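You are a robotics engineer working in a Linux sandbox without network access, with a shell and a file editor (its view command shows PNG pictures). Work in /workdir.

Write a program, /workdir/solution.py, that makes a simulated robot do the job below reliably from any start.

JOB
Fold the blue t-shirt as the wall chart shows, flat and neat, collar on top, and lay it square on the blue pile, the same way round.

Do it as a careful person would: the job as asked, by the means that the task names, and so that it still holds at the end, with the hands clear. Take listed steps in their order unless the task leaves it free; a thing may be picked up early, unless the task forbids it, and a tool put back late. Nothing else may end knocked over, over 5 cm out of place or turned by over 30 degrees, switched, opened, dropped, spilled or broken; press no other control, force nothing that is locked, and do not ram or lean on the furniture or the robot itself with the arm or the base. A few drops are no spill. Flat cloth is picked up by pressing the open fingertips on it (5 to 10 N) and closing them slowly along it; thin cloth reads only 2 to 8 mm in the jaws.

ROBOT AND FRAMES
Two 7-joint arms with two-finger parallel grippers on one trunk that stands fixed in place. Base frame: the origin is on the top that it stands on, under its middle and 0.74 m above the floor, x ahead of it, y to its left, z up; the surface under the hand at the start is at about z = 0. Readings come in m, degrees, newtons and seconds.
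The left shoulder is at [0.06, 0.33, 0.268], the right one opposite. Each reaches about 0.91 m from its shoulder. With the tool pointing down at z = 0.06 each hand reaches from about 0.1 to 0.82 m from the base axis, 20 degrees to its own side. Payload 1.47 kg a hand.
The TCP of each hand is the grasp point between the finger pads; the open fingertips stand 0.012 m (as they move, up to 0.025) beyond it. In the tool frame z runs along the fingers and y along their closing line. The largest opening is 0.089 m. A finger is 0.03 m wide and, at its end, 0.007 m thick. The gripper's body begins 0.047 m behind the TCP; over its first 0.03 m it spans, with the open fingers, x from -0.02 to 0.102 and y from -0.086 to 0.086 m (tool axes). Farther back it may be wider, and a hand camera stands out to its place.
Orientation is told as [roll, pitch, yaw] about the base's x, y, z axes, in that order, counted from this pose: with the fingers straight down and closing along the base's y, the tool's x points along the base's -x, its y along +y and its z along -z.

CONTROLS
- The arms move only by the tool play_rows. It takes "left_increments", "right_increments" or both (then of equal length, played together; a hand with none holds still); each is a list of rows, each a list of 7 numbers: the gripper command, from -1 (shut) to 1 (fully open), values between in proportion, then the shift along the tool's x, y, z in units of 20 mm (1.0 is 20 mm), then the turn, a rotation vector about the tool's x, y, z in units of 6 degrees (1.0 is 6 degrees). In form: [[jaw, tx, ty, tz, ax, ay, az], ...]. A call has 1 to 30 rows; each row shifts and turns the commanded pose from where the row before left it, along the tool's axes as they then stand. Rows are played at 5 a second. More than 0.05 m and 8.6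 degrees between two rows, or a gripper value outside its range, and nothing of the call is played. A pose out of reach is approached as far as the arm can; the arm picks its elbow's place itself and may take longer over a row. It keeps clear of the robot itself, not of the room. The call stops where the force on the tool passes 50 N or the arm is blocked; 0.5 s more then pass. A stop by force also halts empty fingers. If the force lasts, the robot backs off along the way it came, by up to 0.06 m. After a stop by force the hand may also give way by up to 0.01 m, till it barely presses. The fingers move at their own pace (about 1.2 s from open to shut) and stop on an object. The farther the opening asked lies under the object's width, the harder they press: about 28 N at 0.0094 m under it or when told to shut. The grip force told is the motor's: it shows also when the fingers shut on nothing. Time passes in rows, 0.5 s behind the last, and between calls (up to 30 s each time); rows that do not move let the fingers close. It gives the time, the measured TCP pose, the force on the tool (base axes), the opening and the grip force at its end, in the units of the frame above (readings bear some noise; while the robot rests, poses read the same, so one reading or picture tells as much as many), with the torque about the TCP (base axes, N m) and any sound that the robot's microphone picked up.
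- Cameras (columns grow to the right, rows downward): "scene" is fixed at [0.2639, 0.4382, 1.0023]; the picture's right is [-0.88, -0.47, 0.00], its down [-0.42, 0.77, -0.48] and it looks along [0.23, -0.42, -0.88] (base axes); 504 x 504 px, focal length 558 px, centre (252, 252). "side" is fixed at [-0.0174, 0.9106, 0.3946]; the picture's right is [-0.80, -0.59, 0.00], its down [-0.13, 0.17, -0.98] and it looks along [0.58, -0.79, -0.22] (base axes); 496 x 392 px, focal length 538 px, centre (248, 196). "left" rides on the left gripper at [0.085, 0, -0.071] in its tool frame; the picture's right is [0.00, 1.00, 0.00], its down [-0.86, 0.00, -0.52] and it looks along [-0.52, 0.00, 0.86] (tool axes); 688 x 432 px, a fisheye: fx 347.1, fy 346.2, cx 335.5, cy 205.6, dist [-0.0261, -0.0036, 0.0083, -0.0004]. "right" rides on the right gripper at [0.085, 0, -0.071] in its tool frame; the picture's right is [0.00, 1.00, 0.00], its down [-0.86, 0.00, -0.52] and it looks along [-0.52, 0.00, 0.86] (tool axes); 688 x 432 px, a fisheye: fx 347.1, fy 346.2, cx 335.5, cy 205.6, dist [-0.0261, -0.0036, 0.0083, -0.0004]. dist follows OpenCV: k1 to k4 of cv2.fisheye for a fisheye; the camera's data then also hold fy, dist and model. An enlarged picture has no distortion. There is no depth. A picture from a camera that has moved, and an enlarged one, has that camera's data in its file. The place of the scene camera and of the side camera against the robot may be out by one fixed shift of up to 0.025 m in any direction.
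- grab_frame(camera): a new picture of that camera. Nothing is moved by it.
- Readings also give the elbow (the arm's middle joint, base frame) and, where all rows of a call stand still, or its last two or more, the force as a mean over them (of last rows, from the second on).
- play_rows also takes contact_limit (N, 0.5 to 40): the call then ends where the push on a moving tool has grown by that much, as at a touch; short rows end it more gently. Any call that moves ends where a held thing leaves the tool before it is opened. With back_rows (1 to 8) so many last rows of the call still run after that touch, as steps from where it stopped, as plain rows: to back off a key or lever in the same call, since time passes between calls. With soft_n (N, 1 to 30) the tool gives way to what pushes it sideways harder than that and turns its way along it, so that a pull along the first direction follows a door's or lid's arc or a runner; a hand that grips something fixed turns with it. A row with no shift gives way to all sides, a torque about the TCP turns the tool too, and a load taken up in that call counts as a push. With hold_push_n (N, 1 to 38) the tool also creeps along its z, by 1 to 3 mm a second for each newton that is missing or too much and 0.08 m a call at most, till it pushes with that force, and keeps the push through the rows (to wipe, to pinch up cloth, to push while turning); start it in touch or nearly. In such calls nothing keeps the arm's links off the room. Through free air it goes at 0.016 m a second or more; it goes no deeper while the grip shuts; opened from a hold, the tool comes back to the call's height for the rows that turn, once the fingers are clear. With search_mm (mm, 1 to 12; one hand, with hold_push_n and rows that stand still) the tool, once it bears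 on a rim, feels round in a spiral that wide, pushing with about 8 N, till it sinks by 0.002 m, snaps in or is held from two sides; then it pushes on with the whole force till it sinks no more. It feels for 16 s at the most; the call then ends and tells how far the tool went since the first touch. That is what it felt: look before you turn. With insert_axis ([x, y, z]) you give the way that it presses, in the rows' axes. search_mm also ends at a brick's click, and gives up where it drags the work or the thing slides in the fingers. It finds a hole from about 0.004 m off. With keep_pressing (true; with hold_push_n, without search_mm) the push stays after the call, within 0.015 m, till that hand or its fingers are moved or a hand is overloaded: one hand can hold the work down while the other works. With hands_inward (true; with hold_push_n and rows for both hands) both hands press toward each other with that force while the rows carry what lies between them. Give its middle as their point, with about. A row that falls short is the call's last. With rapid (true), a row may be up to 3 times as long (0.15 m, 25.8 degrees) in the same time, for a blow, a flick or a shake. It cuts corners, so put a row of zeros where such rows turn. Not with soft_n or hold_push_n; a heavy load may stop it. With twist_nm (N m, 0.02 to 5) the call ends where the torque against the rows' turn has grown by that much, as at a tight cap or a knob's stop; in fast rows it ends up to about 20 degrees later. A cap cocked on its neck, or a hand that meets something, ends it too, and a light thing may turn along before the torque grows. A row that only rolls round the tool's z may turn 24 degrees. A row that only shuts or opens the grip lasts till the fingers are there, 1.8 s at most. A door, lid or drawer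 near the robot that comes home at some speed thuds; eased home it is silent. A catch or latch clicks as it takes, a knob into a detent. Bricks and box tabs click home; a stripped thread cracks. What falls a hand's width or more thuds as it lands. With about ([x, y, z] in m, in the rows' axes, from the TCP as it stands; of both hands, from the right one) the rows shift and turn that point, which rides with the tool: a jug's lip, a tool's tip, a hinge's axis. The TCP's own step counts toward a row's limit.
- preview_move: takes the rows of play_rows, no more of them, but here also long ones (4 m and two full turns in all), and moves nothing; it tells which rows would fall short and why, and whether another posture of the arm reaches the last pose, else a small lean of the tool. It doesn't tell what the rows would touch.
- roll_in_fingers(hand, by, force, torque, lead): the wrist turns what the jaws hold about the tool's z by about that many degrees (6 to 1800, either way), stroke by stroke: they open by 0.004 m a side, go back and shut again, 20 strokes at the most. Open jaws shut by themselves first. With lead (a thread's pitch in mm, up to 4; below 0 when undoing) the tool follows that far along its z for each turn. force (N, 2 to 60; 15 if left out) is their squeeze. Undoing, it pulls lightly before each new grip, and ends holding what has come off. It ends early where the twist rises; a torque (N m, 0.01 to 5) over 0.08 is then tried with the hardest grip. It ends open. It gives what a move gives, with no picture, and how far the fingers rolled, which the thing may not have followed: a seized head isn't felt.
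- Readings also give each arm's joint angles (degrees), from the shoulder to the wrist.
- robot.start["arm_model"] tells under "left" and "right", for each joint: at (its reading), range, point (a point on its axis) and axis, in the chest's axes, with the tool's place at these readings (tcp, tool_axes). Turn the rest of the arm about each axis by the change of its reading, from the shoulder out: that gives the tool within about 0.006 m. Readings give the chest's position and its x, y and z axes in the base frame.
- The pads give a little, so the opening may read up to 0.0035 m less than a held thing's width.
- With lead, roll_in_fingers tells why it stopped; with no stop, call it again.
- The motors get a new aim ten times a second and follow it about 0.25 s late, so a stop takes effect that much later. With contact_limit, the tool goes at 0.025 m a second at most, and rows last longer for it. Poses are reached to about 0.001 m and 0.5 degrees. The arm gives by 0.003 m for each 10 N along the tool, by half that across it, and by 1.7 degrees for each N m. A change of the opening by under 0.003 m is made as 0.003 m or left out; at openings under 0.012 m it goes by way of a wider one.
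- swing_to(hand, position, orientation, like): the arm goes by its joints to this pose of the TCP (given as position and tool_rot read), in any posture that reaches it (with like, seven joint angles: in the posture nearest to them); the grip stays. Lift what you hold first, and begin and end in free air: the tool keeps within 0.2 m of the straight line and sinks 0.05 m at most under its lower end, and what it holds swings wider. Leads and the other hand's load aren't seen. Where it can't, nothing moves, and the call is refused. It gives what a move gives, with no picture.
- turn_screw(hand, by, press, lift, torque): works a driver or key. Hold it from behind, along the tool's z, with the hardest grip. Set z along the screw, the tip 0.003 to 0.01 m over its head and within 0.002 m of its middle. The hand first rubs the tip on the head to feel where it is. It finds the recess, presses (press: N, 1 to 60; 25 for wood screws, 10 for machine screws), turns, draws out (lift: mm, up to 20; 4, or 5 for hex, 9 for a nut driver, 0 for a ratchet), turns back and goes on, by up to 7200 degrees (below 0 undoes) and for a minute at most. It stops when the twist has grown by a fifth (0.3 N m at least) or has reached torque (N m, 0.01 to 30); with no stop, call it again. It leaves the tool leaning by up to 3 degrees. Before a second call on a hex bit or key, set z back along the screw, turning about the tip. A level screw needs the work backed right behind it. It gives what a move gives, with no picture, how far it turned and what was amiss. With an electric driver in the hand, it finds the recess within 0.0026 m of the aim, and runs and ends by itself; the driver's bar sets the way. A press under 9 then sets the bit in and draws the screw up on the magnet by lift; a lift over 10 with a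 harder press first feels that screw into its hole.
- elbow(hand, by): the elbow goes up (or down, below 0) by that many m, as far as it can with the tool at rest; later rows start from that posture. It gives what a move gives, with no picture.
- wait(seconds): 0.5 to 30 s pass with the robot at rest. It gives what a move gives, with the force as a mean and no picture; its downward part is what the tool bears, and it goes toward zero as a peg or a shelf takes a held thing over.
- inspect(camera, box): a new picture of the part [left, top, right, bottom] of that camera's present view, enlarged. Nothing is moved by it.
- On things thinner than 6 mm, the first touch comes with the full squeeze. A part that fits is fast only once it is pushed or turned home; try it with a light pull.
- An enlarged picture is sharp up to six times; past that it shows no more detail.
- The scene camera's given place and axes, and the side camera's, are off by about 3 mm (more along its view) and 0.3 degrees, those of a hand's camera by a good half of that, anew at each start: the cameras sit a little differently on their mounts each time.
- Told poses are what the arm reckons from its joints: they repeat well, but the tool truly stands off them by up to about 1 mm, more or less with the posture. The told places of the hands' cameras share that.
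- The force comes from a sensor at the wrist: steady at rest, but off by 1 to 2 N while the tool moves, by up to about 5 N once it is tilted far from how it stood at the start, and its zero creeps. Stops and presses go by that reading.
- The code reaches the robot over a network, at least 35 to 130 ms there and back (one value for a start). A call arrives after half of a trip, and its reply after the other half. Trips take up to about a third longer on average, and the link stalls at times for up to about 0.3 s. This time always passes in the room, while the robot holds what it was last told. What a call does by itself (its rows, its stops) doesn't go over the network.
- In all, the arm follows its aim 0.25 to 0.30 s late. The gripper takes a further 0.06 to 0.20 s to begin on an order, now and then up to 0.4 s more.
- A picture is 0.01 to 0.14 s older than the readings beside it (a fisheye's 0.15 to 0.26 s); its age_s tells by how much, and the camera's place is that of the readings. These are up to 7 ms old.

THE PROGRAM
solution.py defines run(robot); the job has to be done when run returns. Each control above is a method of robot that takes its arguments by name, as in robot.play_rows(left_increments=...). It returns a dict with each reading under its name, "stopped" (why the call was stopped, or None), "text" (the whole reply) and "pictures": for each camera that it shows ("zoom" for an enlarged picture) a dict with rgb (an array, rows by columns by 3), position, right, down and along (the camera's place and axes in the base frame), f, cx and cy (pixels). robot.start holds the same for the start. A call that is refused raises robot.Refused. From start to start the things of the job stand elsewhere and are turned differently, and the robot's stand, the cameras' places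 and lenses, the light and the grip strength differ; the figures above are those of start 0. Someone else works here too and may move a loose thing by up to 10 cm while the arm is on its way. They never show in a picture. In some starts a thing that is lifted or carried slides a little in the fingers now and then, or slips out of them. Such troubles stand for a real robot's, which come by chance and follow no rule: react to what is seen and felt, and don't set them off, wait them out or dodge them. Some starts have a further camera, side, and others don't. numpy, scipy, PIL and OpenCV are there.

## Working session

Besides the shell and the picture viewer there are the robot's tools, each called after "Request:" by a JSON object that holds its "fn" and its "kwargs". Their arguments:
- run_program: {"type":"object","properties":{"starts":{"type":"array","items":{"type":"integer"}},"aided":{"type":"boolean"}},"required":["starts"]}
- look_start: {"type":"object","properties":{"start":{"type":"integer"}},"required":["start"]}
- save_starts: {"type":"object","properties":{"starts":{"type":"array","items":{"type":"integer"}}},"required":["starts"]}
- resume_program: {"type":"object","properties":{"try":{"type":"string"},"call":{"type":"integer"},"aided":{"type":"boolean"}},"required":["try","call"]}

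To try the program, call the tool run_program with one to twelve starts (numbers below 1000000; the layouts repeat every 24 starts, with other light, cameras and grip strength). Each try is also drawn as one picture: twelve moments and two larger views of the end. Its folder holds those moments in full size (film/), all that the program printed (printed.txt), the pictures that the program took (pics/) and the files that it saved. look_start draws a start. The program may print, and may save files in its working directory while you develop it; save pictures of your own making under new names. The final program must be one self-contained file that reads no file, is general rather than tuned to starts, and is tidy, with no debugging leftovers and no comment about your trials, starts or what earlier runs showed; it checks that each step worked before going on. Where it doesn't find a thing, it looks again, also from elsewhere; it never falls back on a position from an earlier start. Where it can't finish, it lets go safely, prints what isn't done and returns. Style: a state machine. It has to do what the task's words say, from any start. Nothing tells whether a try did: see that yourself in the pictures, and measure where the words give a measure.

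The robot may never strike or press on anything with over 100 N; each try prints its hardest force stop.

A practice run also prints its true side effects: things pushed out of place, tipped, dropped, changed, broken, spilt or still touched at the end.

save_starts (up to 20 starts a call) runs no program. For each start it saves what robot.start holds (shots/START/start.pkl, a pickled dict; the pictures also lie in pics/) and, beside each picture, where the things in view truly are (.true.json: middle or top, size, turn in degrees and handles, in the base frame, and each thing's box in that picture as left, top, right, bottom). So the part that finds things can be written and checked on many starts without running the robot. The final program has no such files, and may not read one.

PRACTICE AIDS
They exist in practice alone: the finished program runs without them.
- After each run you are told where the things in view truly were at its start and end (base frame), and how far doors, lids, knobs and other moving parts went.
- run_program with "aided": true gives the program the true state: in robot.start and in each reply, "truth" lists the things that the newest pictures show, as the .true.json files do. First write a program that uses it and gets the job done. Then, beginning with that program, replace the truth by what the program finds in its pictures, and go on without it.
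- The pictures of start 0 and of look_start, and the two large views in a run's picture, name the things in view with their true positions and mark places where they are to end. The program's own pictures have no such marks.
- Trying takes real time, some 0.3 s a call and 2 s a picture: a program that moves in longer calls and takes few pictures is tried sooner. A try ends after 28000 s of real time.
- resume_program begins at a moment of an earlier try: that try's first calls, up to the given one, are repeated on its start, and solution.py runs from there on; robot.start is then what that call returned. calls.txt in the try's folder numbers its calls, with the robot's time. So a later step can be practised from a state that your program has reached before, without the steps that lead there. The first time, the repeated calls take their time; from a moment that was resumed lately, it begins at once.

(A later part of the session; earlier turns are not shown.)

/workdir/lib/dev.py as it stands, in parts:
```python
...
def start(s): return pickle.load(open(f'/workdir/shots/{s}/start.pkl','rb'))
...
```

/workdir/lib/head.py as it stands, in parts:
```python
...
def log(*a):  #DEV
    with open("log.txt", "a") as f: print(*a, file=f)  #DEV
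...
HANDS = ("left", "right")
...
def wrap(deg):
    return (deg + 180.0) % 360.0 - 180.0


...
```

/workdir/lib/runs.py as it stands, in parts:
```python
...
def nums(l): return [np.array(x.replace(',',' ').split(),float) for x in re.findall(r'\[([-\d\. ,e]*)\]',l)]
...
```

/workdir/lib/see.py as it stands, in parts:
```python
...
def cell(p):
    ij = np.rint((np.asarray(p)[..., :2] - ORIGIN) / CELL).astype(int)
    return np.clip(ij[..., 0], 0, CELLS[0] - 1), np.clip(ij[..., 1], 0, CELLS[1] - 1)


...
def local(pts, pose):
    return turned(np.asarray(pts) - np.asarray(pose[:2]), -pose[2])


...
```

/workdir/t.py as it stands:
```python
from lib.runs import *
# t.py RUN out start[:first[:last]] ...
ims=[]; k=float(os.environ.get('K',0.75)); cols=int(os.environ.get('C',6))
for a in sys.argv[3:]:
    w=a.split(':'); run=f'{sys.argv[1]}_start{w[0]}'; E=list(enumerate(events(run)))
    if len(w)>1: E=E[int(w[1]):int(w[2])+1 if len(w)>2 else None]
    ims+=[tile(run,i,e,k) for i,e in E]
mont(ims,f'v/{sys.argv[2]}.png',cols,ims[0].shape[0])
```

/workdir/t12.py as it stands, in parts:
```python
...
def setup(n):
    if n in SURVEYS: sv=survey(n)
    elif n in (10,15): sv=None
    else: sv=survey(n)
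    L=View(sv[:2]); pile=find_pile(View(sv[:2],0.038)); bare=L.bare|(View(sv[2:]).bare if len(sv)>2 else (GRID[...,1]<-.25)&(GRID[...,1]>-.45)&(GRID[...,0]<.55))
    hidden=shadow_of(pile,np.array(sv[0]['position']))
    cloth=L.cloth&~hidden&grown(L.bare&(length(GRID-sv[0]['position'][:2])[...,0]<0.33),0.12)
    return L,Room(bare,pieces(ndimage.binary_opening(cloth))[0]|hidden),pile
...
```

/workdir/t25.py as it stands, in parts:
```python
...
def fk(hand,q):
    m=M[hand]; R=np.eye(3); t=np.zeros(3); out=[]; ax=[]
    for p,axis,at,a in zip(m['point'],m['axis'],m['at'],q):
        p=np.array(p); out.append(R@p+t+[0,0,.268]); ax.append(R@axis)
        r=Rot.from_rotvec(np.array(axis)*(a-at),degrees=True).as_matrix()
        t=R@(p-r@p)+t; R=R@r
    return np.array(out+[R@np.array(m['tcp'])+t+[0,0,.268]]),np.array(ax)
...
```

View /workdir/v/out.png

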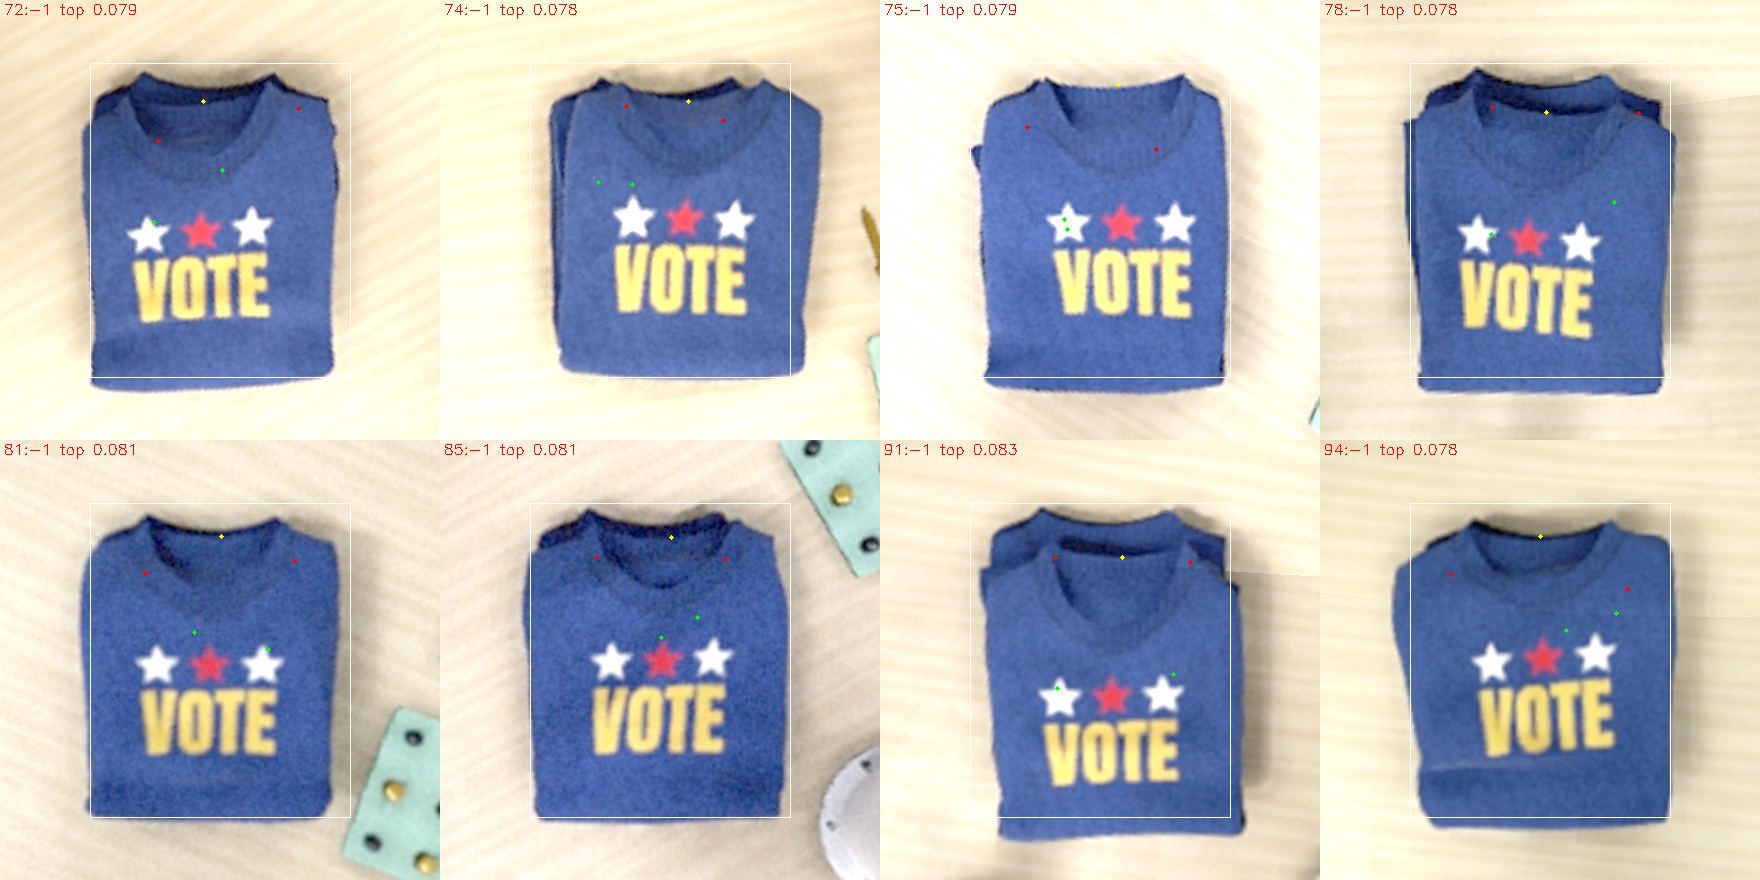

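View /workdir/runs/020_start94/film.png

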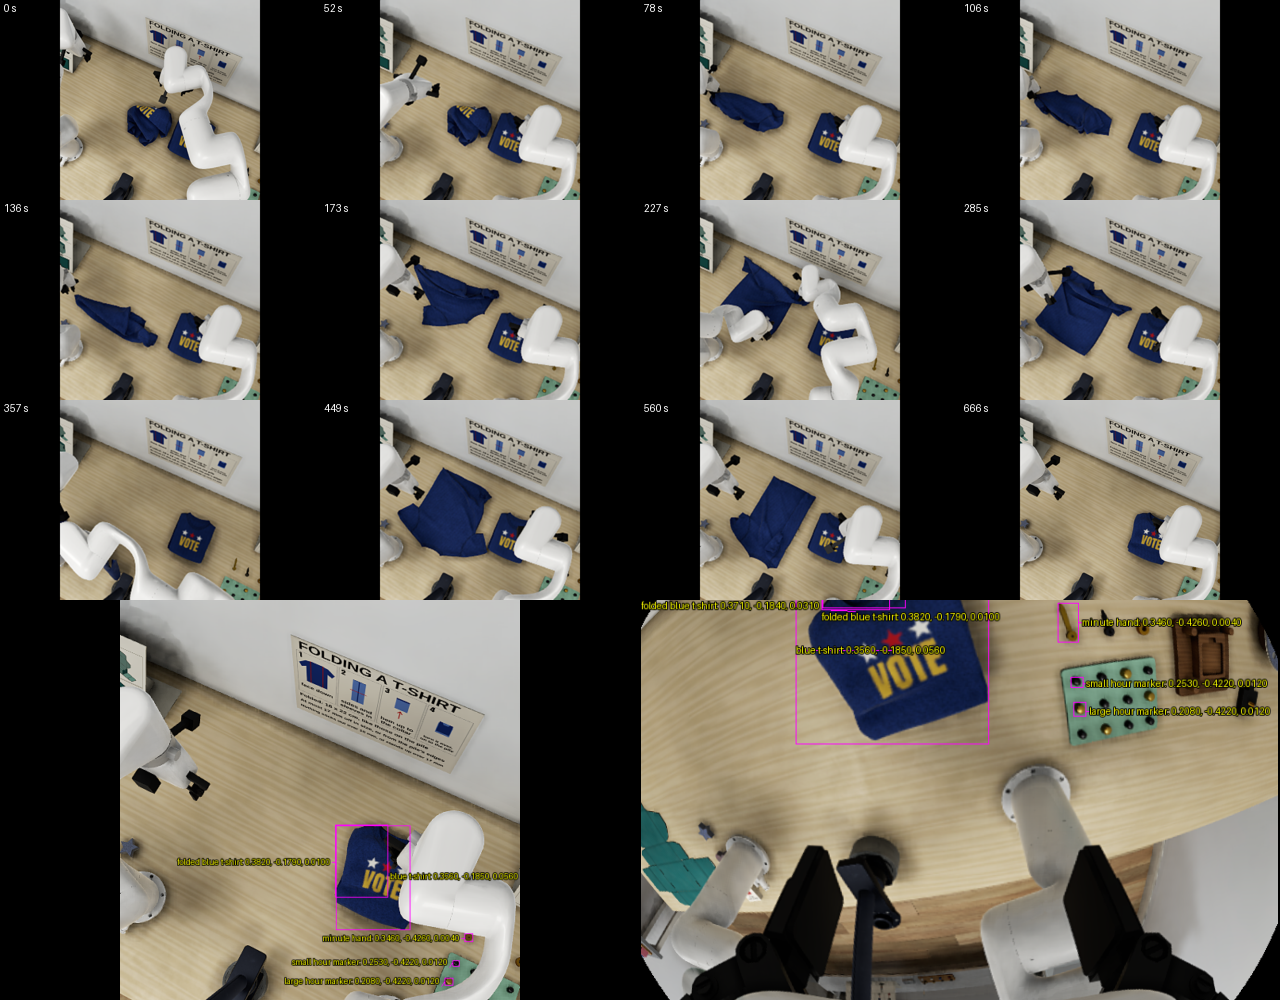

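```bash
cd /workdir; ls runs/020_start94/film runs/020_start94 | head -40; cat > t27.py <<'EOF'
from lib.runs import *
for d in sorted(glob.glob(f'runs/{sys.argv[1]}_start*')):
    L=open(d+'/log.txt').read().split('\n')
    for l in L:
        if l.startswith('PACKET'): pk=nums(l)
        if l.startswith('TURN'): tn=nums(l)
        if l.startswith('END'):
            T=ast.literal_eval(l[4:]); s=[t for t in T if t['name']=='blue t-shirt'][0]; P=[t for t in T if t['name']!='blue t-shirt']
            pile=np.r_[P[0]['centre'][:2],P[0]['yaw']+90] if P else tn[1]
            C=local(np.array(s['corners'])[:,:2],pile); C=C[np.lexsort((C[:,1],C[:,0]>0))]
            print(d[-2:],'est',(local(tn[1][:2],pile)*1000).round(),round(wrap(tn[1][2]-pile[2]),1),'size',pk[2],'corners',*(C*1000).round().astype(int).tolist(),'neck',(local(s['neck'][:2],pile)*1000).round(),'mid',(local(s['centre'][:2],pile)*1000).round(),'top',s['top_z'])
EOF
python3 t27.py 020; python3 t27.py 018
```

```text
runs/020_start94:
calls.txt
film
film.png
log.txt
pics
printed.txt
solution.py

runs/020_start94/film:
00_0s.png
01_52s.png
02_78s.png
03_106s.png
04_136s.png
05_173s.png
06_227s.png
07_285s.png
08_357s.png
09_449s.png
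10_560s.png
11_666s.png
72 est [-4.  2.] 0.1 size [0.215 0.179] corners [-113, -83] [-121, 87] [82, -79] [66, 96] neck [84. 10.] mid [-25.   3.] top 0.079
74 est [0. 0.] 0.0 size [0.211 0.177] corners [-112, -89] [-111, 84] [74, -106] [84, 90] neck [ 86. -11.] mid [-19.  -1.] top 0.078
75 est [-2.  0.] -0.5 size [0.214 0.181] corners [-116, -84] [-112, 86] [95, -81] [83, 86] neck [103.  -9.] mid [-20.   2.] top 0.079
78 est [-2. -0.] 0.1 size [0.225 0.178] corners [-121, -85] [-122, 87] [61, -95] [71, 105] neck [77. -1.] mid [-26.   1.] top 0.078
81 est [-3.  4.] 0.0 size [0.208 0.186] corners [-109, -82] [-106, 96] [83, -88] [84, 88] neck [91. -2.] mid [-20.   4.] top 0.081
85 est [-0.  2.] 0.5 size [0.213 0.177] corners [-113, -87] [-115, 84] [83, -85] [75, 93] neck [86. -7.] mid [-21.   1.] top 0.081
91 est [-3.  0.] 0.2 size [0.221 0.184] corners [-127, -90] [-127, 82] [51, -97] [65, 96] neck [ 72. -10.] mid [-36.  -6.] top 0.083
94 est [-2. -2.] -0.5 size [0.211 0.182] corners [-112, -89] [-112, 82] [90, -93] [73, 107] neck [93.  1.] mid [-15.  -0.] top 0.078
49 est [-1. -0.] 0.1 size [0.203 0.177] corners [-113, -77] [-104, 90] [88, -82] [97, 76] neck [93.  7.] mid [-18.   3.] top 0.076
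53 est [-1. -2.] 0.2 size [0.203 0.189] corners [-108, -95] [-103, 83] [101, -90] [90, 91] neck [105.  -5.] mid [-10.  -8.] top 0.082
55 est [-3.  3.] 0.2 size [0.22  0.182] corners [-106, -84] [-104, 91] [89, -119] [97, 124] neck [112.   2.] mid [3. 3.] top 0.08
56 est [0. 0.] 0.0 size [0.214 0.182] corners [-113, -88] [-121, 84] [84, -66] [61, 98] neck [77. 23.] mid [-33.   2.] top 0.078
57 est [1. 1.] -0.4 size [0.214 0.185] corners [-101, -85] [-102, 80] [87, -141] [87, 124] neck [115.  -3.] mid [ 4. -6.] top 0.078
```

```bash
cd /workdir; K=0.7 C=7 python3 t.py 020 out 72:4:9 81:4:12 94:4:12 91:3:11
```

```text
(no output)
```

View /workdir/v/out.png

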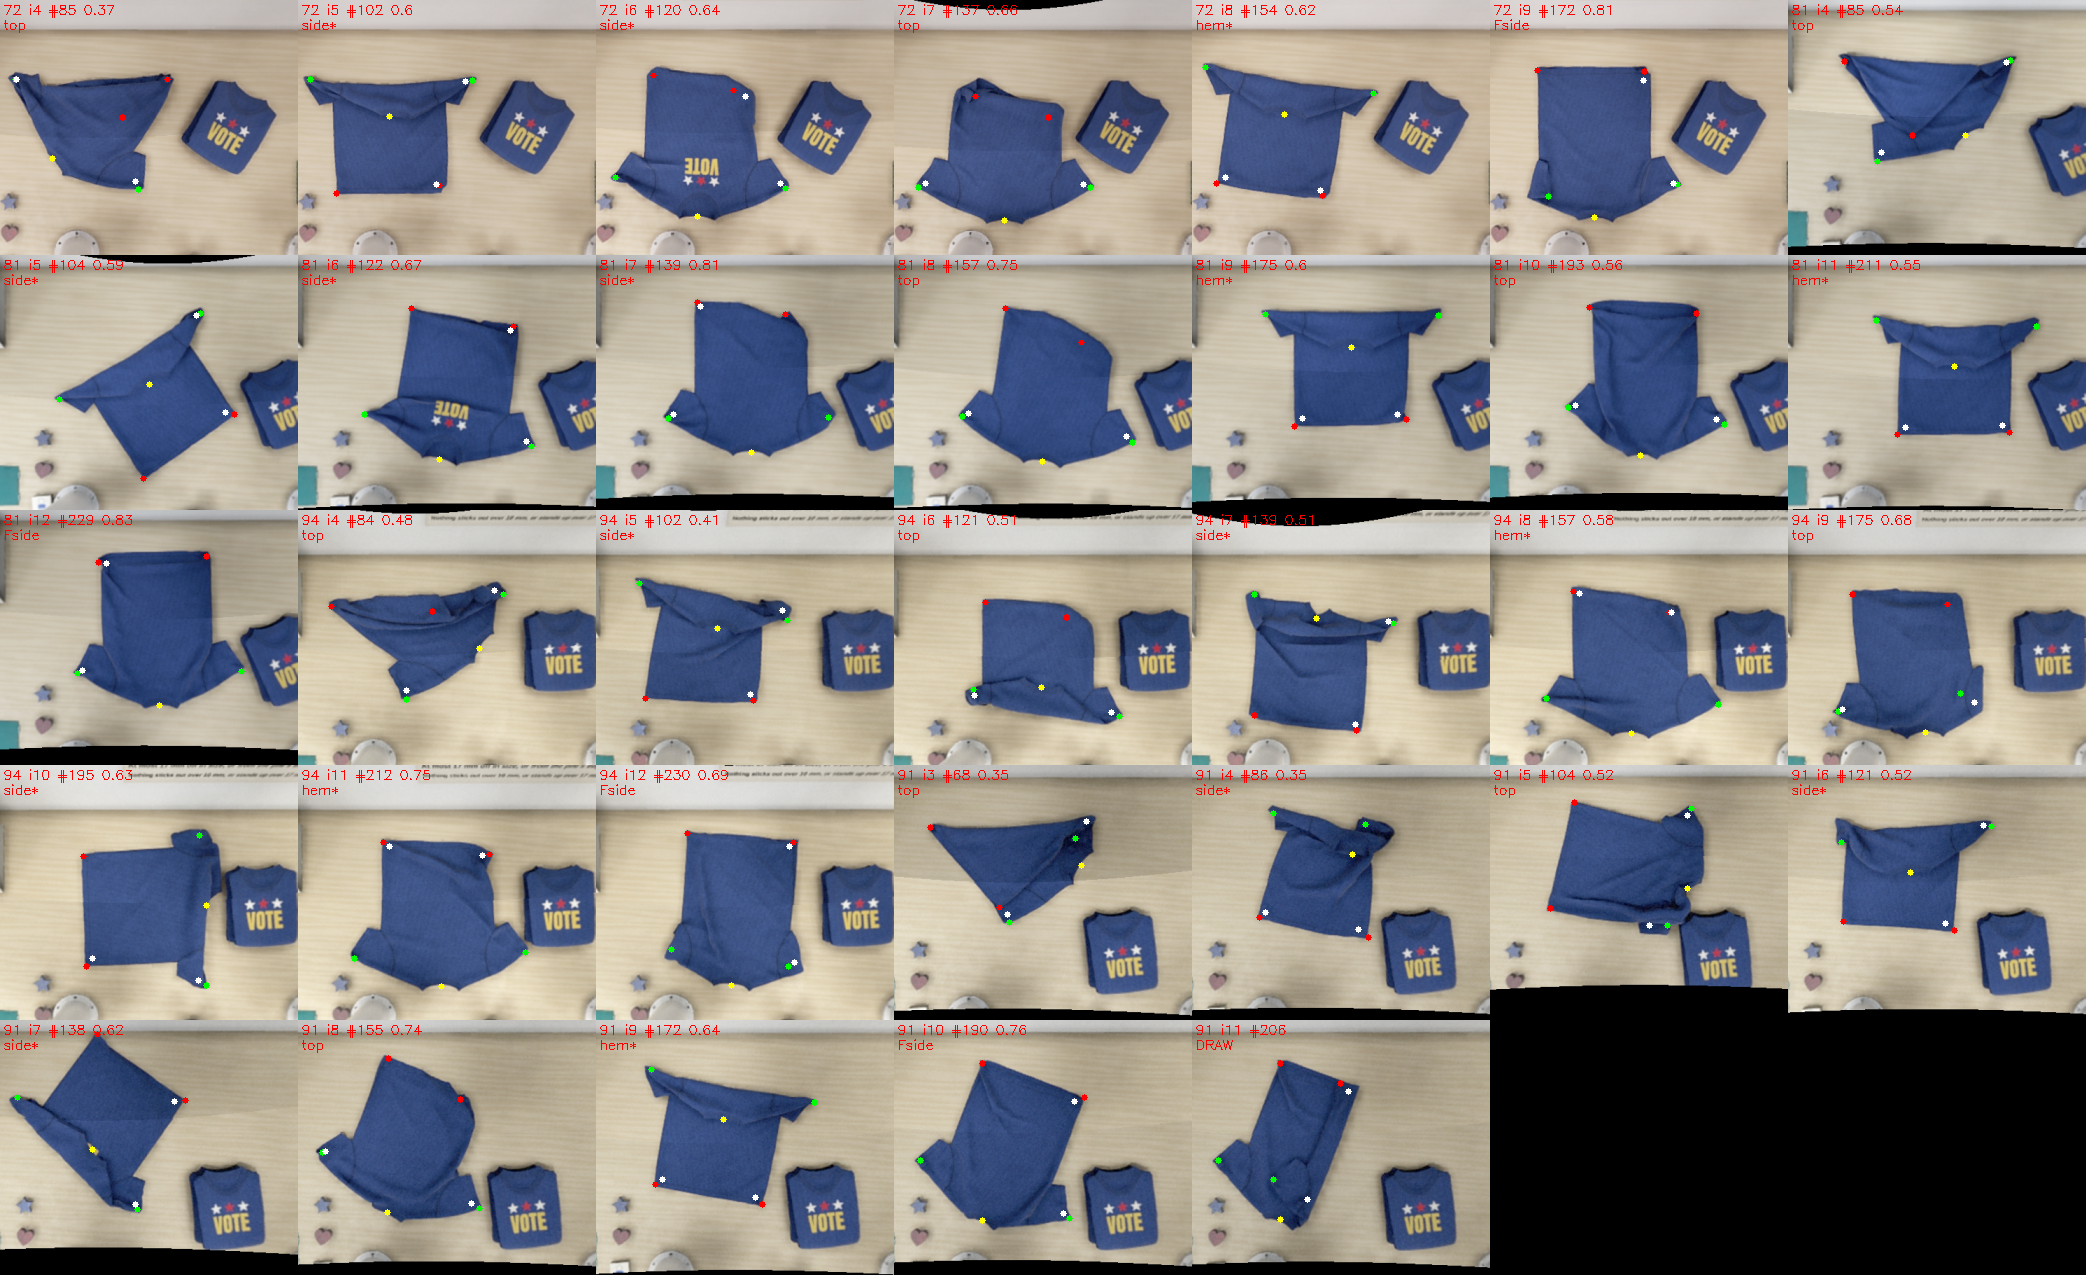

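```bash
cd /workdir; cat fz.py; for s in 73 74 78 88; do echo == $s; grep -nE -B1 -A1 'force|block' runs/020_start$s/log.txt | grep -v '^--' | tr -s ' ' | cut -c1-330; done
```

```text
import sys,re,glob,numpy as np
for d in sorted(glob.glob(f'runs/{sys.argv[1]}_start*')):
    prev=False; L=open(d+'/log.txt').readlines()
    for i,l in enumerate(L):
        if l[0]!='#': continue
        F=[np.array(x.split(','),float) for x in re.findall(r'F\[([^\]]*)\]',l)]
        bad=max(np.hypot(*f[:2]) for f in F)>12 or re.search('force|block',l) or (i+1<len(L) and re.match(r'\s+short 0\.(0[2-9]|[1-9])',L[i+1]))
        if bad and not prev:
            o=l+(L[i+1] if 'short' in L[i+1] else '')
            o=re.sub(r'\[\d+s t=[\d.]+\] ','',o); o=re.sub(r'array\(|\)','',re.sub(' +',' ',o)).replace('[ ','[').replace(' ]',']').replace('\n',' ').replace('., ',' ')
            o=re.sub(r'stopped in row (\d+) \((\w+) hand: the (\w+)[^|]*',r'STOP\1 \2 \3 ',o)
            print(d.split('start')[1],re.sub(r'\b0\.(\d)',r'.\1',o))
        prev=bool(bad)
== 73
125-#95 [1358s t=203.0] transfer/let_go | l [0.187 0.37 0.019] [-30 -27 -6] F[0.0, 0.5, 0.6] w24.4 | r [0.033 0.101 0.012] [-30 -7 -15] F[-0.3, -0.2, 0.2] w23.6
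126:#96 [1374s t=204.6] transfer/let_go stopped in row 3 (left hand): the arm was blocked (hand on something outside); the command | l [0.187 0.375 0.045] [-30 -28 -6] F[-0.1, 0.5, 0.7] w24.4 | r [0.027 0.115 0.044] [-30 -7 -15] F[-0.1, 0.4, 1.4] w23.6
127- short 0.0584 [array([ 33., -34., -55., 166., -28., 69., -23.]), array([ 59., 24., 34., 117., -7., 58., 127.])]
128:#97 [1379s t=205.5] transfer/let_go stopped in row 2 (left hand): the arm was blocked; the commanded pose is now the measured | l [0.186 0.374 0.053] [-31 -28 -6] F[-0.2, 0.4, 0.7] w24.4 | r [0.027 0.112 0.041] [-30 -7 -15] F[0.0, 0.1, -0.1] w23.6
129- short 0.0504 [array([ 32., -35., -54., 166., -27., 72., -23.])]
160-#118 [1595s t=247.6] transfer/carry | l [0.248 0.387 0.014] [-30 -13 -4] F[-0.4, 0.2, 0.7] w3.2 | r [0.514 0.234 0.02 ] [-102 19 20] F[-0.7, -0.3, 0.4] w2.8
161:#119 [1608s t=248.7] transfer/let_go stopped in row 1 (left hand): the arm was blocked (hand on something outside); the command | l [0.251 0.392 0.013] [-31 -13 -4] F[-0.1, 0.3, 0.7] w24.0 | r [0.516 0.24 0.017] [-102 19 19] F[-1.9, -1.4, 0.8] w24.0
162- short 0.0072 [array([ 33., -28., -60., 168., -35., 48., -23.]), array([ 50., 48., 1., 90., -14., 15., 166.])]
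163:#120 [1621s t=249.7] transfer/let_go stopped in row 2 (left hand): the arm was blocked; the commanded pose is now the measured | l [0.249 0.392 0.018] [-31 -14 -4] F[-0.1, 0.1, 0.8] w24.0 | r [0.515 0.238 0.021] [-102 19 19] F[-3.5, -5.3, -1.6] w23.6
164- short 0.0832 [array([ 32., -30., -59., 168., -35., 50., -23.]), array([ 50., 47., 1., 91., -13., 16., 165.])]
165:#121 [1631s t=250.7] transfer/let_go stopped in row 3 (left hand): the arm was blocked (hand on something outside); the command | l [0.248 0.391 0.033] [-32 -14 -4] F[-0.1, 0.5, 0.6] w24.0 | r [0.514 0.238 0.021] [-102 19 19] F[-1.8, -2.3, -0.7] w23.6
166- short 0.0692 [array([ 31., -33., -55., 167., -34., 56., -23.])]
421-#319 [3617s t=629.3] take/poise | l [0.27 0.24 0.381] [0 0 0] F[-0.1, 0.1, 0.1] w88.8 | r [ 0.299 -0.24 0.38 ] [125 0 0] F[-0.3, 0.1, -0.3] w88.4 [20, -45, 2, 124, 1, 101, 22] [21, -40, 0, 122, 0, 98, -104]
422:#320 [3622s t=632.9] transfer/take stopped in row 14 (right hand): the force on the tool passed its limit at 50 N (the readin | l [0.242 0.285 0.062] [ 60 -15 -25] F[-0.5, -0.4, -0.2] w39.6 | r [0.537 0.14 0.057] [150 2 -1] F[-0.8, -1.0, 0.0] w40.4 [2, -27, -15, 169, 18, 58, 37] [37, 49, 12, 70, -13, 62, -98]
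423- short 0.031 [array([ 2., -27., -15., 169., 18., 58., 37.]), array([ 37., 49., 12., 70., -13., 62., -98.])]
425-#321 [3625s t=634.0] recover/let_go | l [0.243 0.285 0.063] [ 60 -15 -25] F[-0.6, 0.0, 0.1] w23.6 | r [0.537 0.14 0.057] [150 2 -1] F[-0.4, 0.2, 0.0] w24.0
426:#322 [3626s t=635.1] recover/let_go stopped in row 3 (left hand): the arm was blocked; the commanded pose is now the measured | l [0.238 0.292 0.084] [ 60 -16 -25] F[-0.6, 0.4, 0.2] w23.6 | r [0.538 0.141 0.093] [150 2 -1] F[0.1, 0.1, 1.7] w24.0
427- short 0.0614 [array([ -0., -30., -15., 166., 15., 65., 39.]), array([ 37., 47., 13., 68., -13., 66., -98.])]
428:#323 [3628s t=636.0] recover/let_go stopped in row 2 (left hand): the arm was blocked; the commanded pose is now the measured | l [0.235 0.292 0.087] [ 60 -17 -26] F[-0.7, 0.2, -0.1] w23.6 | r [0.538 0.141 0.093] [150 2 -1] F[-0.3, 0.1, -0.1] w24.0
429- short 0.0594 [array([ -1., -31., -15., 166., 14., 67., 39.])]
493-#357 [3949s t=710.4] transfer/let_go | l [0.504 0.142 0.102] [-41 0 0] F[0.0, -0.3, -0.3] w24.4 | r [0.294 0.319 0.101] [-40 0 0] F[-0.4, 0.3, -0.2] w24.0
494:#358 [3951s t=712.2] pictures/rest stopped in row 1 (left hand): the arm was blocked (forearm on something outside); the comm | l [0.503 0.141 0.102] [-41 0 0] F[-0.4, -0.7, 0.0] w43.6 | r [0.294 0.32 0.1 ] [-40 0 0] F[-0.3, 0.5, -0.2] w45.2
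495- short 0.6338 [array([-40., 22., 67., 122., -27., 52., 2.]), array([-88., -61., 132., 53., 41., 79., 95.])]
509- swing refused it found no way there; nothing moved
510:#367 [3963s t=722.7] rest/poise stopped (left hand): the arm was blocked; the commanded pose is now the measured one | l [0.395 0.182 0.245] [-37 -7 3] F[0.2, 0.3, -0.2] w88.8 | r [0.294 0.242 0.183] [-14 0 0] F[-0.2, -0.2, 0.3] w88.4 [-84, 33, 122, 123, -25, 85, 12] [-71, -49, 113, 76, 44, 82, 58]
511-#368 [3965s t=723.6] rest/poise | l [0.367 0.196 0.275] [-28 -5 2] F[0.0, 0.5, 0.2] w88.8 | r [0.294 0.242 0.182] [-14 0 0] F[-0.4, -1.3, -0.2] w88.4
== 74
95-#78 [1230s t=182.2] transfer/carry | l [-0.079 0.102 0.435] [-61 0 0] F[0.0, 0.2, -0.1] w2.4 | r [ 0.054 -0.129 0.437] [-60 0 -4] F[-0.1, 0.2, -0.1] w1.5
96:#79 [1265s t=185.2] transfer/carry stopped in row 9 (left hand): the arm was blocked (forearm on something outside); the comm | l [0.065 0.183 0.276] [-61 -1 1] F[0.2, -0.1, -0.2] w2.4 | r [ 0.2 -0.046 0.281] [-60 0 -3] F[-0.2, -0.1, 0.0] w1.5
97- short 0.4094 [array([ 82., -68., 2., 150., 3., 99., 22.]), array([ 21., -36., 32., 130., 17., 84., 106.])]
184-#150 [2205s t=329.0] transfer/let_go | l [0.334 0.313 0.012] [-67 0 0] F[0.0, 0.1, 0.2] w24.3 | r [0.063 0.198 0.011] [-66 0 0] F[-0.2, 0.0, 0.5] w24.3
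185:#151 [2228s t=331.5] transfer/let_go stopped in row 1 (left hand): the arm was blocked (forearm on something outside); the comm | l [0.332 0.315 0.011] [-67 1 0] F[-0.4, 0.0, 0.1] w24.3 | r [0.063 0.198 0.011] [-66 0 0] F[-0.4, 0.2, 0.4] w24.0
186- short 0.0889 [array([ 68., -37., -78., 164., -61., 42., -22.]), array([ 99., 28., -10., 115., 7., 38., 151.])]
== 78
335-#278 [3442s t=584.4] transfer/let_go | l [0.424 0.407 0.014] [ 18 -14 -4] F[0.6, -0.7, 0.1] w20.1 | r [0.281 0.357 0.017] [18 13 5] F[0.0, 0.2, 0.2] w20.1
336:#279 [3453s t=586.0] transfer/let_go stopped in row 4 (left hand): the arm was blocked (arm near the other arm); the commanded | l [0.429 0.424 0.058] [ 18 -13 -4] F[0.7, -0.1, 1.2] w20.1 | r [0.269 0.372 0.064] [18 14 5] F[-0.8, 0.1, 2.0] w20.1
337- short 0.0432 [array([ -8., 8., -7., 132., 2., 54., 2.]), array([ 71., 57., 11., 57., -25., 60., 70.])]
== 88
173-#161 [2288s t=328.1] transfer/let_go | l [0.348 0.362 0.015] [-60 8 13] F[0.3, -0.6, -0.3] w24.1 | r [-0.001 0.159 0.013] [30 0 -1] F[0.1, 0.2, 0.0] w24.4
174:#162 [2305s t=329.6] transfer/let_go stopped in row 3 (left hand): the arm was blocked (arm near the other arm); the commanded | l [0.345 0.364 0.026] [-60 8 13] F[-0.2, -0.4, -0.2] w24.1 | r [-0.004 0.165 0.024] [30 0 -1] F[-0.4, 0.0, 0.6] w24.4
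175- short 0.077 [array([ -5., -17., 1., 172., -38., 20., -29.]), array([ 52., 31., 47., 120., -33., 44., 90.])]
287-#237 [3322s t=470.5] transfer/take | l [0.07 0.083 0.007] [ -1 -15 0] F[0.4, -0.8, 8.4] w7.9 | r [0.433 0.08 0.002] [89 0 0] F[1.7, -0.1, 5.7] w2.0 [53, -15, 29, 169, 42, 34, 42] [35, 33, 14, 109, -12, 39, -33]
288:#238 [3398s t=475.9] transfer/carry stopped in row 21 (left hand): the arm was blocked (forearm on something outside); the com | l [0.251 0.361 0.312] [-124 -2 13] F[-0.1, -0.5, -0.4] w6.9 | r [0.047 0.146 0.31 ] [-31 0 -1] F[0.5, 0.2, 0.0] w2.0
289- short 0.1383 [array([ 69., -67., -26., 137., -32., 118., -76.]), array([ 23., 0., 68., 99., 0., 81., 122.])]
290:#239 [3429s t=478.5] transfer/carry stopped in row 10 (left hand): the force on the tool passed its limit at 66 N (the reading | l [0.165 0.228 0.167] [-51 -14 4] F[0.0, -0.6, -0.6] w6.9 | r [0.227 0.103 0.16 ] [33 3 1] F[1.5, -0.9, -0.8] w2.0
291- short 0.2652 [array([ 48., -58., -10., 163., -2., 87., -7.]), array([ 15., 0., 55., 125., -3., 53., 39.])]
```

```bash
cd /workdir; cat t25.py; python3 - <<'EOF'
from lib.dev import *
s=start(0); m=s['arm_model']['left']
for k,v in m.items():
    if isinstance(v,list) and isinstance(v[0],dict):
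        for j in v: print(j)
    else: print(k,v)
EOF
grep -h -oE 'stopped in row [0-9]+ \([a-z]+ hand\): [^;|]*' runs/0{16,18,20}_*/log.txt | sed 's/row [0-9]*//' | cut -c1-100 | sort | uniq -c; sed -n '318,324p' runs/020_start73/calls.txt | cut -c1-400
```

```text
from lib.dev import *
from scipy.spatial.transform import Rotation as Rot
S=start(2); M=S['arm_model']
def fk(hand,q):
    m=M[hand]; R=np.eye(3); t=np.zeros(3); out=[]; ax=[]
    for p,axis,at,a in zip(m['point'],m['axis'],m['at'],q):
        p=np.array(p); out.append(R@p+t+[0,0,.268]); ax.append(R@axis)
        r=Rot.from_rotvec(np.array(axis)*(a-at),degrees=True).as_matrix()
        t=R@(p-r@p)+t; R=R@r
    return np.array(out+[R@np.array(m['tcp'])+t+[0,0,.268]]),np.array(ax)
if __name__=='__main__':
    n=np.array([np.cos(np.radians(44)),np.sin(np.radians(44)),0])
    for q in ([79,-53,-29,127,-24,102,-9],[82,-54,-32,129,-26,100,-43],[15,-35,0,125,0,90,15],[65,-58,-79,166,-75,68,-99],[51,-64,-59,163,-50,74,-103]):
        P,A=fk('left',q); print(q,np.round(P[[3,4,7]],2).tolist(),'wall',np.round(.55-P[[3,4,7]]@n,3),'axis4',np.round(A[3],2))
at [-25.65, -13.77, 6.2, 122.76, 1.56, 70.95, 159.82]
range [[-175.0, 175.0], [-116.0, 118.0], [-175.0, 175.0], [-3.0, 181.0], [-175.0, 175.0], [-95.0, 178.0], [-175.0, 175.0]]
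point [[0.06, 0.33, 0.0], [0.06, 0.33, 0.0], [-0.0029, 0.2998, 0.2846], [0.0453, 0.3166, 0.297], [0.3737, 0.4348, 0.2584], [0.3737, 0.4348, 0.2584], [0.445, 0.461, 0.1614]]
axis [[0.0, 0.0, -1.0], [-0.4329, 0.9014, 0.0], [0.2146, 0.103, -0.9713], [-0.3358, 0.9416, 0.0257], [-0.8874, -0.3254, 0.3265], [-0.3443, 0.9389, -0.0001], [0.0001, 0.0001, 1.0]]
slides [False, False, False, False, False, False, False]
tcp [0.445, 0.461, 0.0116]
tool_axes [[-1.0, 0.0007, 0.0001], [0.0007, 1.0, -0.0001], [-0.0001, -0.0001, -1.0]]
      9 stopped in  (left hand): the arm was blocked
      4 stopped in  (left hand): the arm was blocked (arm near the other arm)
     11 stopped in  (left hand): the arm was blocked (forearm on something outside)
      4 stopped in  (left hand): the arm was blocked (hand on something outside)
      2 stopped in  (left hand): the force on the tool passed its limit at 50 N (the reading 
      2 stopped in  (left hand): the force on the tool passed its limit at 50 N (the readings 
      1 stopped in  (left hand): the force on the tool passed its limit at 55 N (the readings 
      1 stopped in  (left hand): the force on the tool passed its limit at 62 N (the readings 
      1 stopped in  (left hand): the force on the tool passed its limit at 66 N (the reading 
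     10 stopped in  (left hand): the held thing left the tool
      4 stopped in  (right hand): the force on the tool passed its limit at 50 N (the readin 
      3 stopped in  (right hand): the force on the tool passed its limit at 50 N (the reading 
      1 stopped in  (right hand): the force on the tool passed its limit at 54 N (the reading 
      1 stopped in  (right hand): the held thing left the tool
318 626.5 s preview_move
319 629.3 s swing_to
320 632.9 s play_rows
321 634.0 s play_rows
322 635.1 s play_rows
323 636.0 s play_rows
324 637.0 s play_rows
```

```bash
cd /workdir; cat > t28.py <<'EOF'
from t25 import *
import re,glob
from t12 import setup
def parts(hand,q):
    P,A=fk(hand,q); el,wr=P[3],P[4]; corner=wr+A[4]*((el-wr)@A[4]); j7=P[6]; back=j7+A[6]*((wr-j7)@A[6])
    return dict(j3=P[2],elbow=el,corner=corner,mid=(corner+wr)/2,wrist=wr,back=back,flange=j7,tcp=P[7]),A
rooms={}
def room_of(n):
    if n%24 not in rooms:
        try: rooms[n%24]=setup(n%24)[1]
        except Exception: rooms[n%24]=None
    return rooms[n%24]
if __name__=='__main__':
 for d in sorted(glob.glob('runs/016_*')+glob.glob('runs/018_*')+glob.glob('runs/02*_*')):
    L=open(d+'/log.txt').readlines(); n=int(d.split('start')[1]); prev=False
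    for i,l in enumerate(L):
        if l[0]!='#': continue
        hit=re.search(r'force on|block',l)
        if hit and not prev and 'short' in L[i+1]:
            J=[np.array(x.split(','),float) for x in re.findall(r'array\(\[([^\]]*)\]',L[i+1])]
            if len(J)!=2: continue
            room=room_of(n); why=re.search(r'\((\w+) hand\): (the arm was blocked( \([^)]*\))?|the force)',l)
            print(d[5:],l.split()[0],l.split()[3],why[1],why[2][8:])
            for hand,q in zip(HANDS,J):
                p,A=parts(hand,q)
                print('    ',hand[0],q.astype(int),*[f"{k}{np.round(v,2).tolist() if k in('elbow','wrist','tcp') else ''}"+(f"w{room.from_tall[cell(v)]:.3f}" if room and room.from_tall[cell(v)]<.1 else '') for k,v in p.items() if k in('elbow','wrist','tcp') or room and room.from_tall[cell(v)]<.1])
        prev=bool(hit)
EOF
python3 t28.py | sed 's/0\././g'
```

```text
016_start25 #114 lay/carry left was blocked (forearm on something outside)
     l [ 66 -61 -45 154 -55  82 -75] j3w.082 elbow[-.0, .56, .44]w.082 cornerw.042 midw.097 wrist[.27, .34, .45] tcp[.36, .33, .21]w.060
     r [-57  25 142 140 -17  61 136] elbow[.13, -.38, .55] wrist[.12, -.05, .45] tcp[.11, .03, .21]
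016_start28 #194 lay/take left e
     l [-139  -48  113  108   53   63   52] elbow[.27, .21, .45] wrist[.53, .41, .33] backw.074 flangew.074 tcp[.58, .46, .08]w.074
     r [  64   56  -28   72   12   37 -148] elbow[.2, -.1, .39] wrist[.46, .11, .27] tcp[.61, .17, .07]w.044
016_start28 #207 lay/take left e
     l [-141  -51  117  109   57   58   49] elbow[.28, .21, .43] wrist[.53, .41, .29] backw.076 flangew.074 tcp[.58, .46, .04]w.072
     r [  64   59  -28   72   12   33 -146] elbow[.2, -.09, .38] wrist[.46, .11, .24] tcp[.61, .18, .05]w.040
016_start28 #219 lay/take left e
     l [-140  -47  113  107   51   63   53] elbow[.27, .22, .45] wrist[.53, .42, .34] backw.072 flangew.072 tcp[.58, .47, .09]w.072
     r [  66   55  -31   73   14   38 -148] elbow[.19, -.1, .4] wrist[.46, .11, .29] tcp[.61, .17, .09]w.044
016_start29 #188 lay_packet/carry left e
     l [100  35 -46 105  34  52 -43] elbow[.06, .13, .49] wrist[.28, -.1, .34] tcp[.34, -.16, .09]
     r [ 27 -24 -30 164 -15  38  95] elbow[.0, -.39, .55] wrist[.27, -.35, .33] tcp[.35, -.32, .09]
016_start32 #252 fold_side/take right e
     l [ 138  -39 -126  104  -37   58  -35] elbow[.24, .44, .48] wrist[.55, .33, .34] tcp[.61, .3, .09]
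     r [ 10  65  43  50 -43  78 -75] elbow[.33, -.25, .36] wrist[.62, -.05, .33] backw.076 flangew.074 tcp[.68, -.01, .09]w.074
016_start32 #264 lay/take right e
     l [  3  26   1 107   0  48 107] elbow[.24, .32, .51] wrist[.54, .3, .33] tcp[.61, .29, .08]
     r [-130  -64  131   55   42   76  -91] elbow[.27, -.14, .37] wrist[.6, -.03, .34] backw.080 flangew.078 tcp[.68, -.02, .09]w.076
016_start32 #276 lay/take right e
     l [  1  26   3 108  -2  46 107] elbow[.24, .32, .51] wrist[.53, .3, .33] tcp[.61, .29, .08]
     r [-130  -64  132   56   41   75  -91] elbow[.27, -.14, .36] wrist[.6, -.03, .33] backw.080 flangew.078 tcp[.68, -.02, .09]w.075
016_start33 #164 lay_packet/carry right e
     l [103 -58 -82 158 -69  60   0] j3w-.036 elbow[.17, .56, .43]w-.020 cornerw.040 wrist[.3, .26, .3] tcp[.32, .17, .06]
     r [ 28  13  22 133  -8  34 134] elbow[.15, -.26, .54] wrist[.3, -.05, .31] tcp[.35, .02, .06]
016_start34 #233 fold_hem/let_go left was blocked (arm near the other arm)
     l [-25  10   6 127  -1  56   3] elbow[.15, .37, .55] wrist[.43, .46, .35] tcp[.45, .46, .09]
     r [ 67  71  29  35 -42  70  66] elbow[.15, -.05, .32] wrist[.23, .29, .32] tcp[.29, .4, .09]
016_start35 #71 lay/take right e
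     l [  60   33  -17  109    9   38 -123] elbow[.17, .16, .49] wrist[.39, -.01, .27] flangew.094 tcp[.47, -.05, .03]w.084
     r [ 35 -16  20 172  11  25  25] elbow[.02, -.33, .56] wrist[.16, -.18, .28] tcp[.22, -.14, .03]
016_start35 #202 fold_hem/take left was blocked (hand on something outside)
     l [ 35  13  -7 115   7  61 -65] elbow[.16, .27, .54] wrist[.44, .12, .39] backw.040 flangew.056 tcp[.47, .09, .14]w.082
     r [-83 -44  98 112  48  78  87] elbow[.09, -.12, .47] wrist[.43, -.08, .4] backw.050 flangew.064 tcp[.46, -.08, .14]w.088
016_start35 #204 recover/let_go left was blocked
     l [ 35  13  -6 115   7  63 -65] elbow[.16, .27, .54] wrist[.44, .12, .39] backw.044 flangew.064 tcp[.46, .09, .14]w.094
     r [-83 -44  98 112  47  80  88] elbow[.09, -.12, .47] wrist[.43, -.08, .4] backw.050 flangew.068 tcp[.45, -.08, .14]w.098
018_start49 #99 transfer/let_go left was blocked (forearm on something outside)
     l [ 65 -58 -79 166 -75  68 -99] j3w.083 elbow[.0, .57, .43]w.078 cornerw.014 midw.066 wrist[.26, .38, .29]w.091 backw.098 flangew.091 tcp[.31, .35, .04]w.081
     r [ 62  33  32 113 -25  42 169] elbow[.13, -.14, .49] wrist[.07, .13, .28] tcp[.04, .2, .03]
018_start49 #128 transfer/take left was blocked
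     l [  51  -64  -59  163  -50   74 -103] j3w.087 elbow[-.06, .55, .42]w.083 cornerw.082 midw.068 wrist[.25, .4, .37]w.086 backw.073 flangew.078 tcp[.3, .35, .12]w.087
     r [ 102   16  -13  117    4   49 -135] elbow[.04, -.2, .54] wrist[.06, .1, .36] tcp[.06, .17, .11]
018_start53 #109 transfer/let_go left was blocked (arm near the other arm)
     l [  16    5  -23  143    4   33 -159] elbow[.14, .33, .56] wrist[.38, .37, .31] tcp[.46, .38, .06]
     r [ 46  24  42 122 -24  42  75] elbow[.14, -.19, .52] wrist[.11, .09, .31] tcp[.09, .16, .07]
020_start73 #96 transfer/let_go left was blocked (hand on something outside)
     l [ 33 -34 -55 166 -28  69 -23] elbow[-.03, .44, .53] cornerw.100 wrist[.25, .41, .32]w.080 backw.042 flangew.080 tcp[.2, .38, .07]
     r [ 59  24  34 117  -7  58 127] elbow[.12, -.18, .52] wrist[.07, .11, .32] tcp[.03, .12, .07]
020_start73 #119 transfer/let_go left was blocked (hand on something outside)
     l [ 33 -28 -60 168 -35  48 -23] elbow[-.01, .43, .54] cornerw.095 wrist[.24, .42, .29]w.083 backw.038 flangew.059 tcp[.25, .39, .04]w.090
     r [ 50  48   1  90 -14  15 166] elbow[.22, -.14, .43] wrist[.4, .09, .22] flangew.095 tcp[.51, .23, .04]w.027
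020_start73 #320 transfer/take right e
     l [  2 -27 -15 169  18  58  37] elbow[-.03, .35, .55] wrist[.24, .37, .33] backw.050 flangew.095 tcp[.25, .29, .08]
     r [ 37  49  12  70 -13  62 -98] elbow[.26, -.17, .42] wrist[.49, .08, .33] backw.073 flangew.073 tcp[.54, .13, .08]w.072
020_start73 #322 recover/let_go left was blocked
     l [  0 -30 -15 166  15  65  39] elbow[-.04, .34, .55] wrist[.25, .38, .35] backw.041 flangew.087 tcp[.25, .3, .11]
     r [ 37  47  13  68 -13  66 -98] elbow[.25, -.17, .43] wrist[.48, .08, .36] backw.073 flangew.072 tcp[.54, .14, .11]w.072
020_start73 #358 pictures/rest left was blocked (forearm on something outside)
     l [-40  22  67 122 -27  52   2] elbow[.19, .38, .53] wrist[.44, .19, .38]w.100 backw.097 flangew.095 tcp[.5, .14, .13]w.094
     r [-88 -61 132  53  41  79  95] elbow[.09, -.06, .38] wrist[.25, .26, .38] tcp[.29, .32, .13]
020_start74 #79 transfer/carry left was blocked (forearm on something outside)
     l [ 82 -68   2 150   3  99  22] j3w.060 elbow[.02, .58, .43]w.058 cornerw.062 wrist[.06, .25, .55] tcp[.06, .18, .3]
     r [ 21 -36  32 130  17  84 106] elbow[-.08, -.35, .53] wrist[.15, -.09, .56] tcp[.2, -.04, .31]
020_start74 #151 transfer/let_go left was blocked (forearm on something outside)
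     l [ 68 -37 -78 164 -61  42 -22] elbow[.04, .5, .51]w.074 cornerw.039 midw.087 wrist[.28, .37, .28]w.095 backw.098 flangew.096 tcp[.34, .31, .04]w.095
     r [ 99  28 -10 115   7  38 151] elbow[.04, -.15, .5] wrist[.06, .12, .28] tcp[.07, .2, .03]
020_start78 #279 transfer/let_go left was blocked (arm near the other arm)
     l [ -8   8  -7 132   2  54   2] elbow[.15, .35, .55] wrist[.42, .42, .34] tcp[.43, .43, .08]
     r [ 71  57  11  57 -25  60  70] elbow[.14, -.07, .38] wrist[.21, .27, .32] tcp[.27, .37, .09]
020_start88 #162 transfer/let_go left was blocked (arm near the other arm)
     l [ -5 -17   1 172 -38  20 -29] elbow[.02, .33, .56] wrist[.24, .34, .29] flangew.095 tcp[.34, .36, .05]w.058
     r [ 52  31  47 120 -33  44  90] elbow[.14, -.16, .5] wrist[.04, .1, .29] tcp[-.0, .16, .05]
020_start88 #238 transfer/carry left was blocked (forearm on something outside)
     l [ 69 -67 -26 137 -32 118 -76] j3w.082 elbow[-.01, .57, .43]w.082 cornerw.078 midw.083 wrist[.21, .35, .59] tcp[.25, .36, .33]
     r [ 23   0  68  99   0  81 122] elbow[.06, -.28, .56] wrist[.05, .07, .58] tcp[.05, .15, .34]
```

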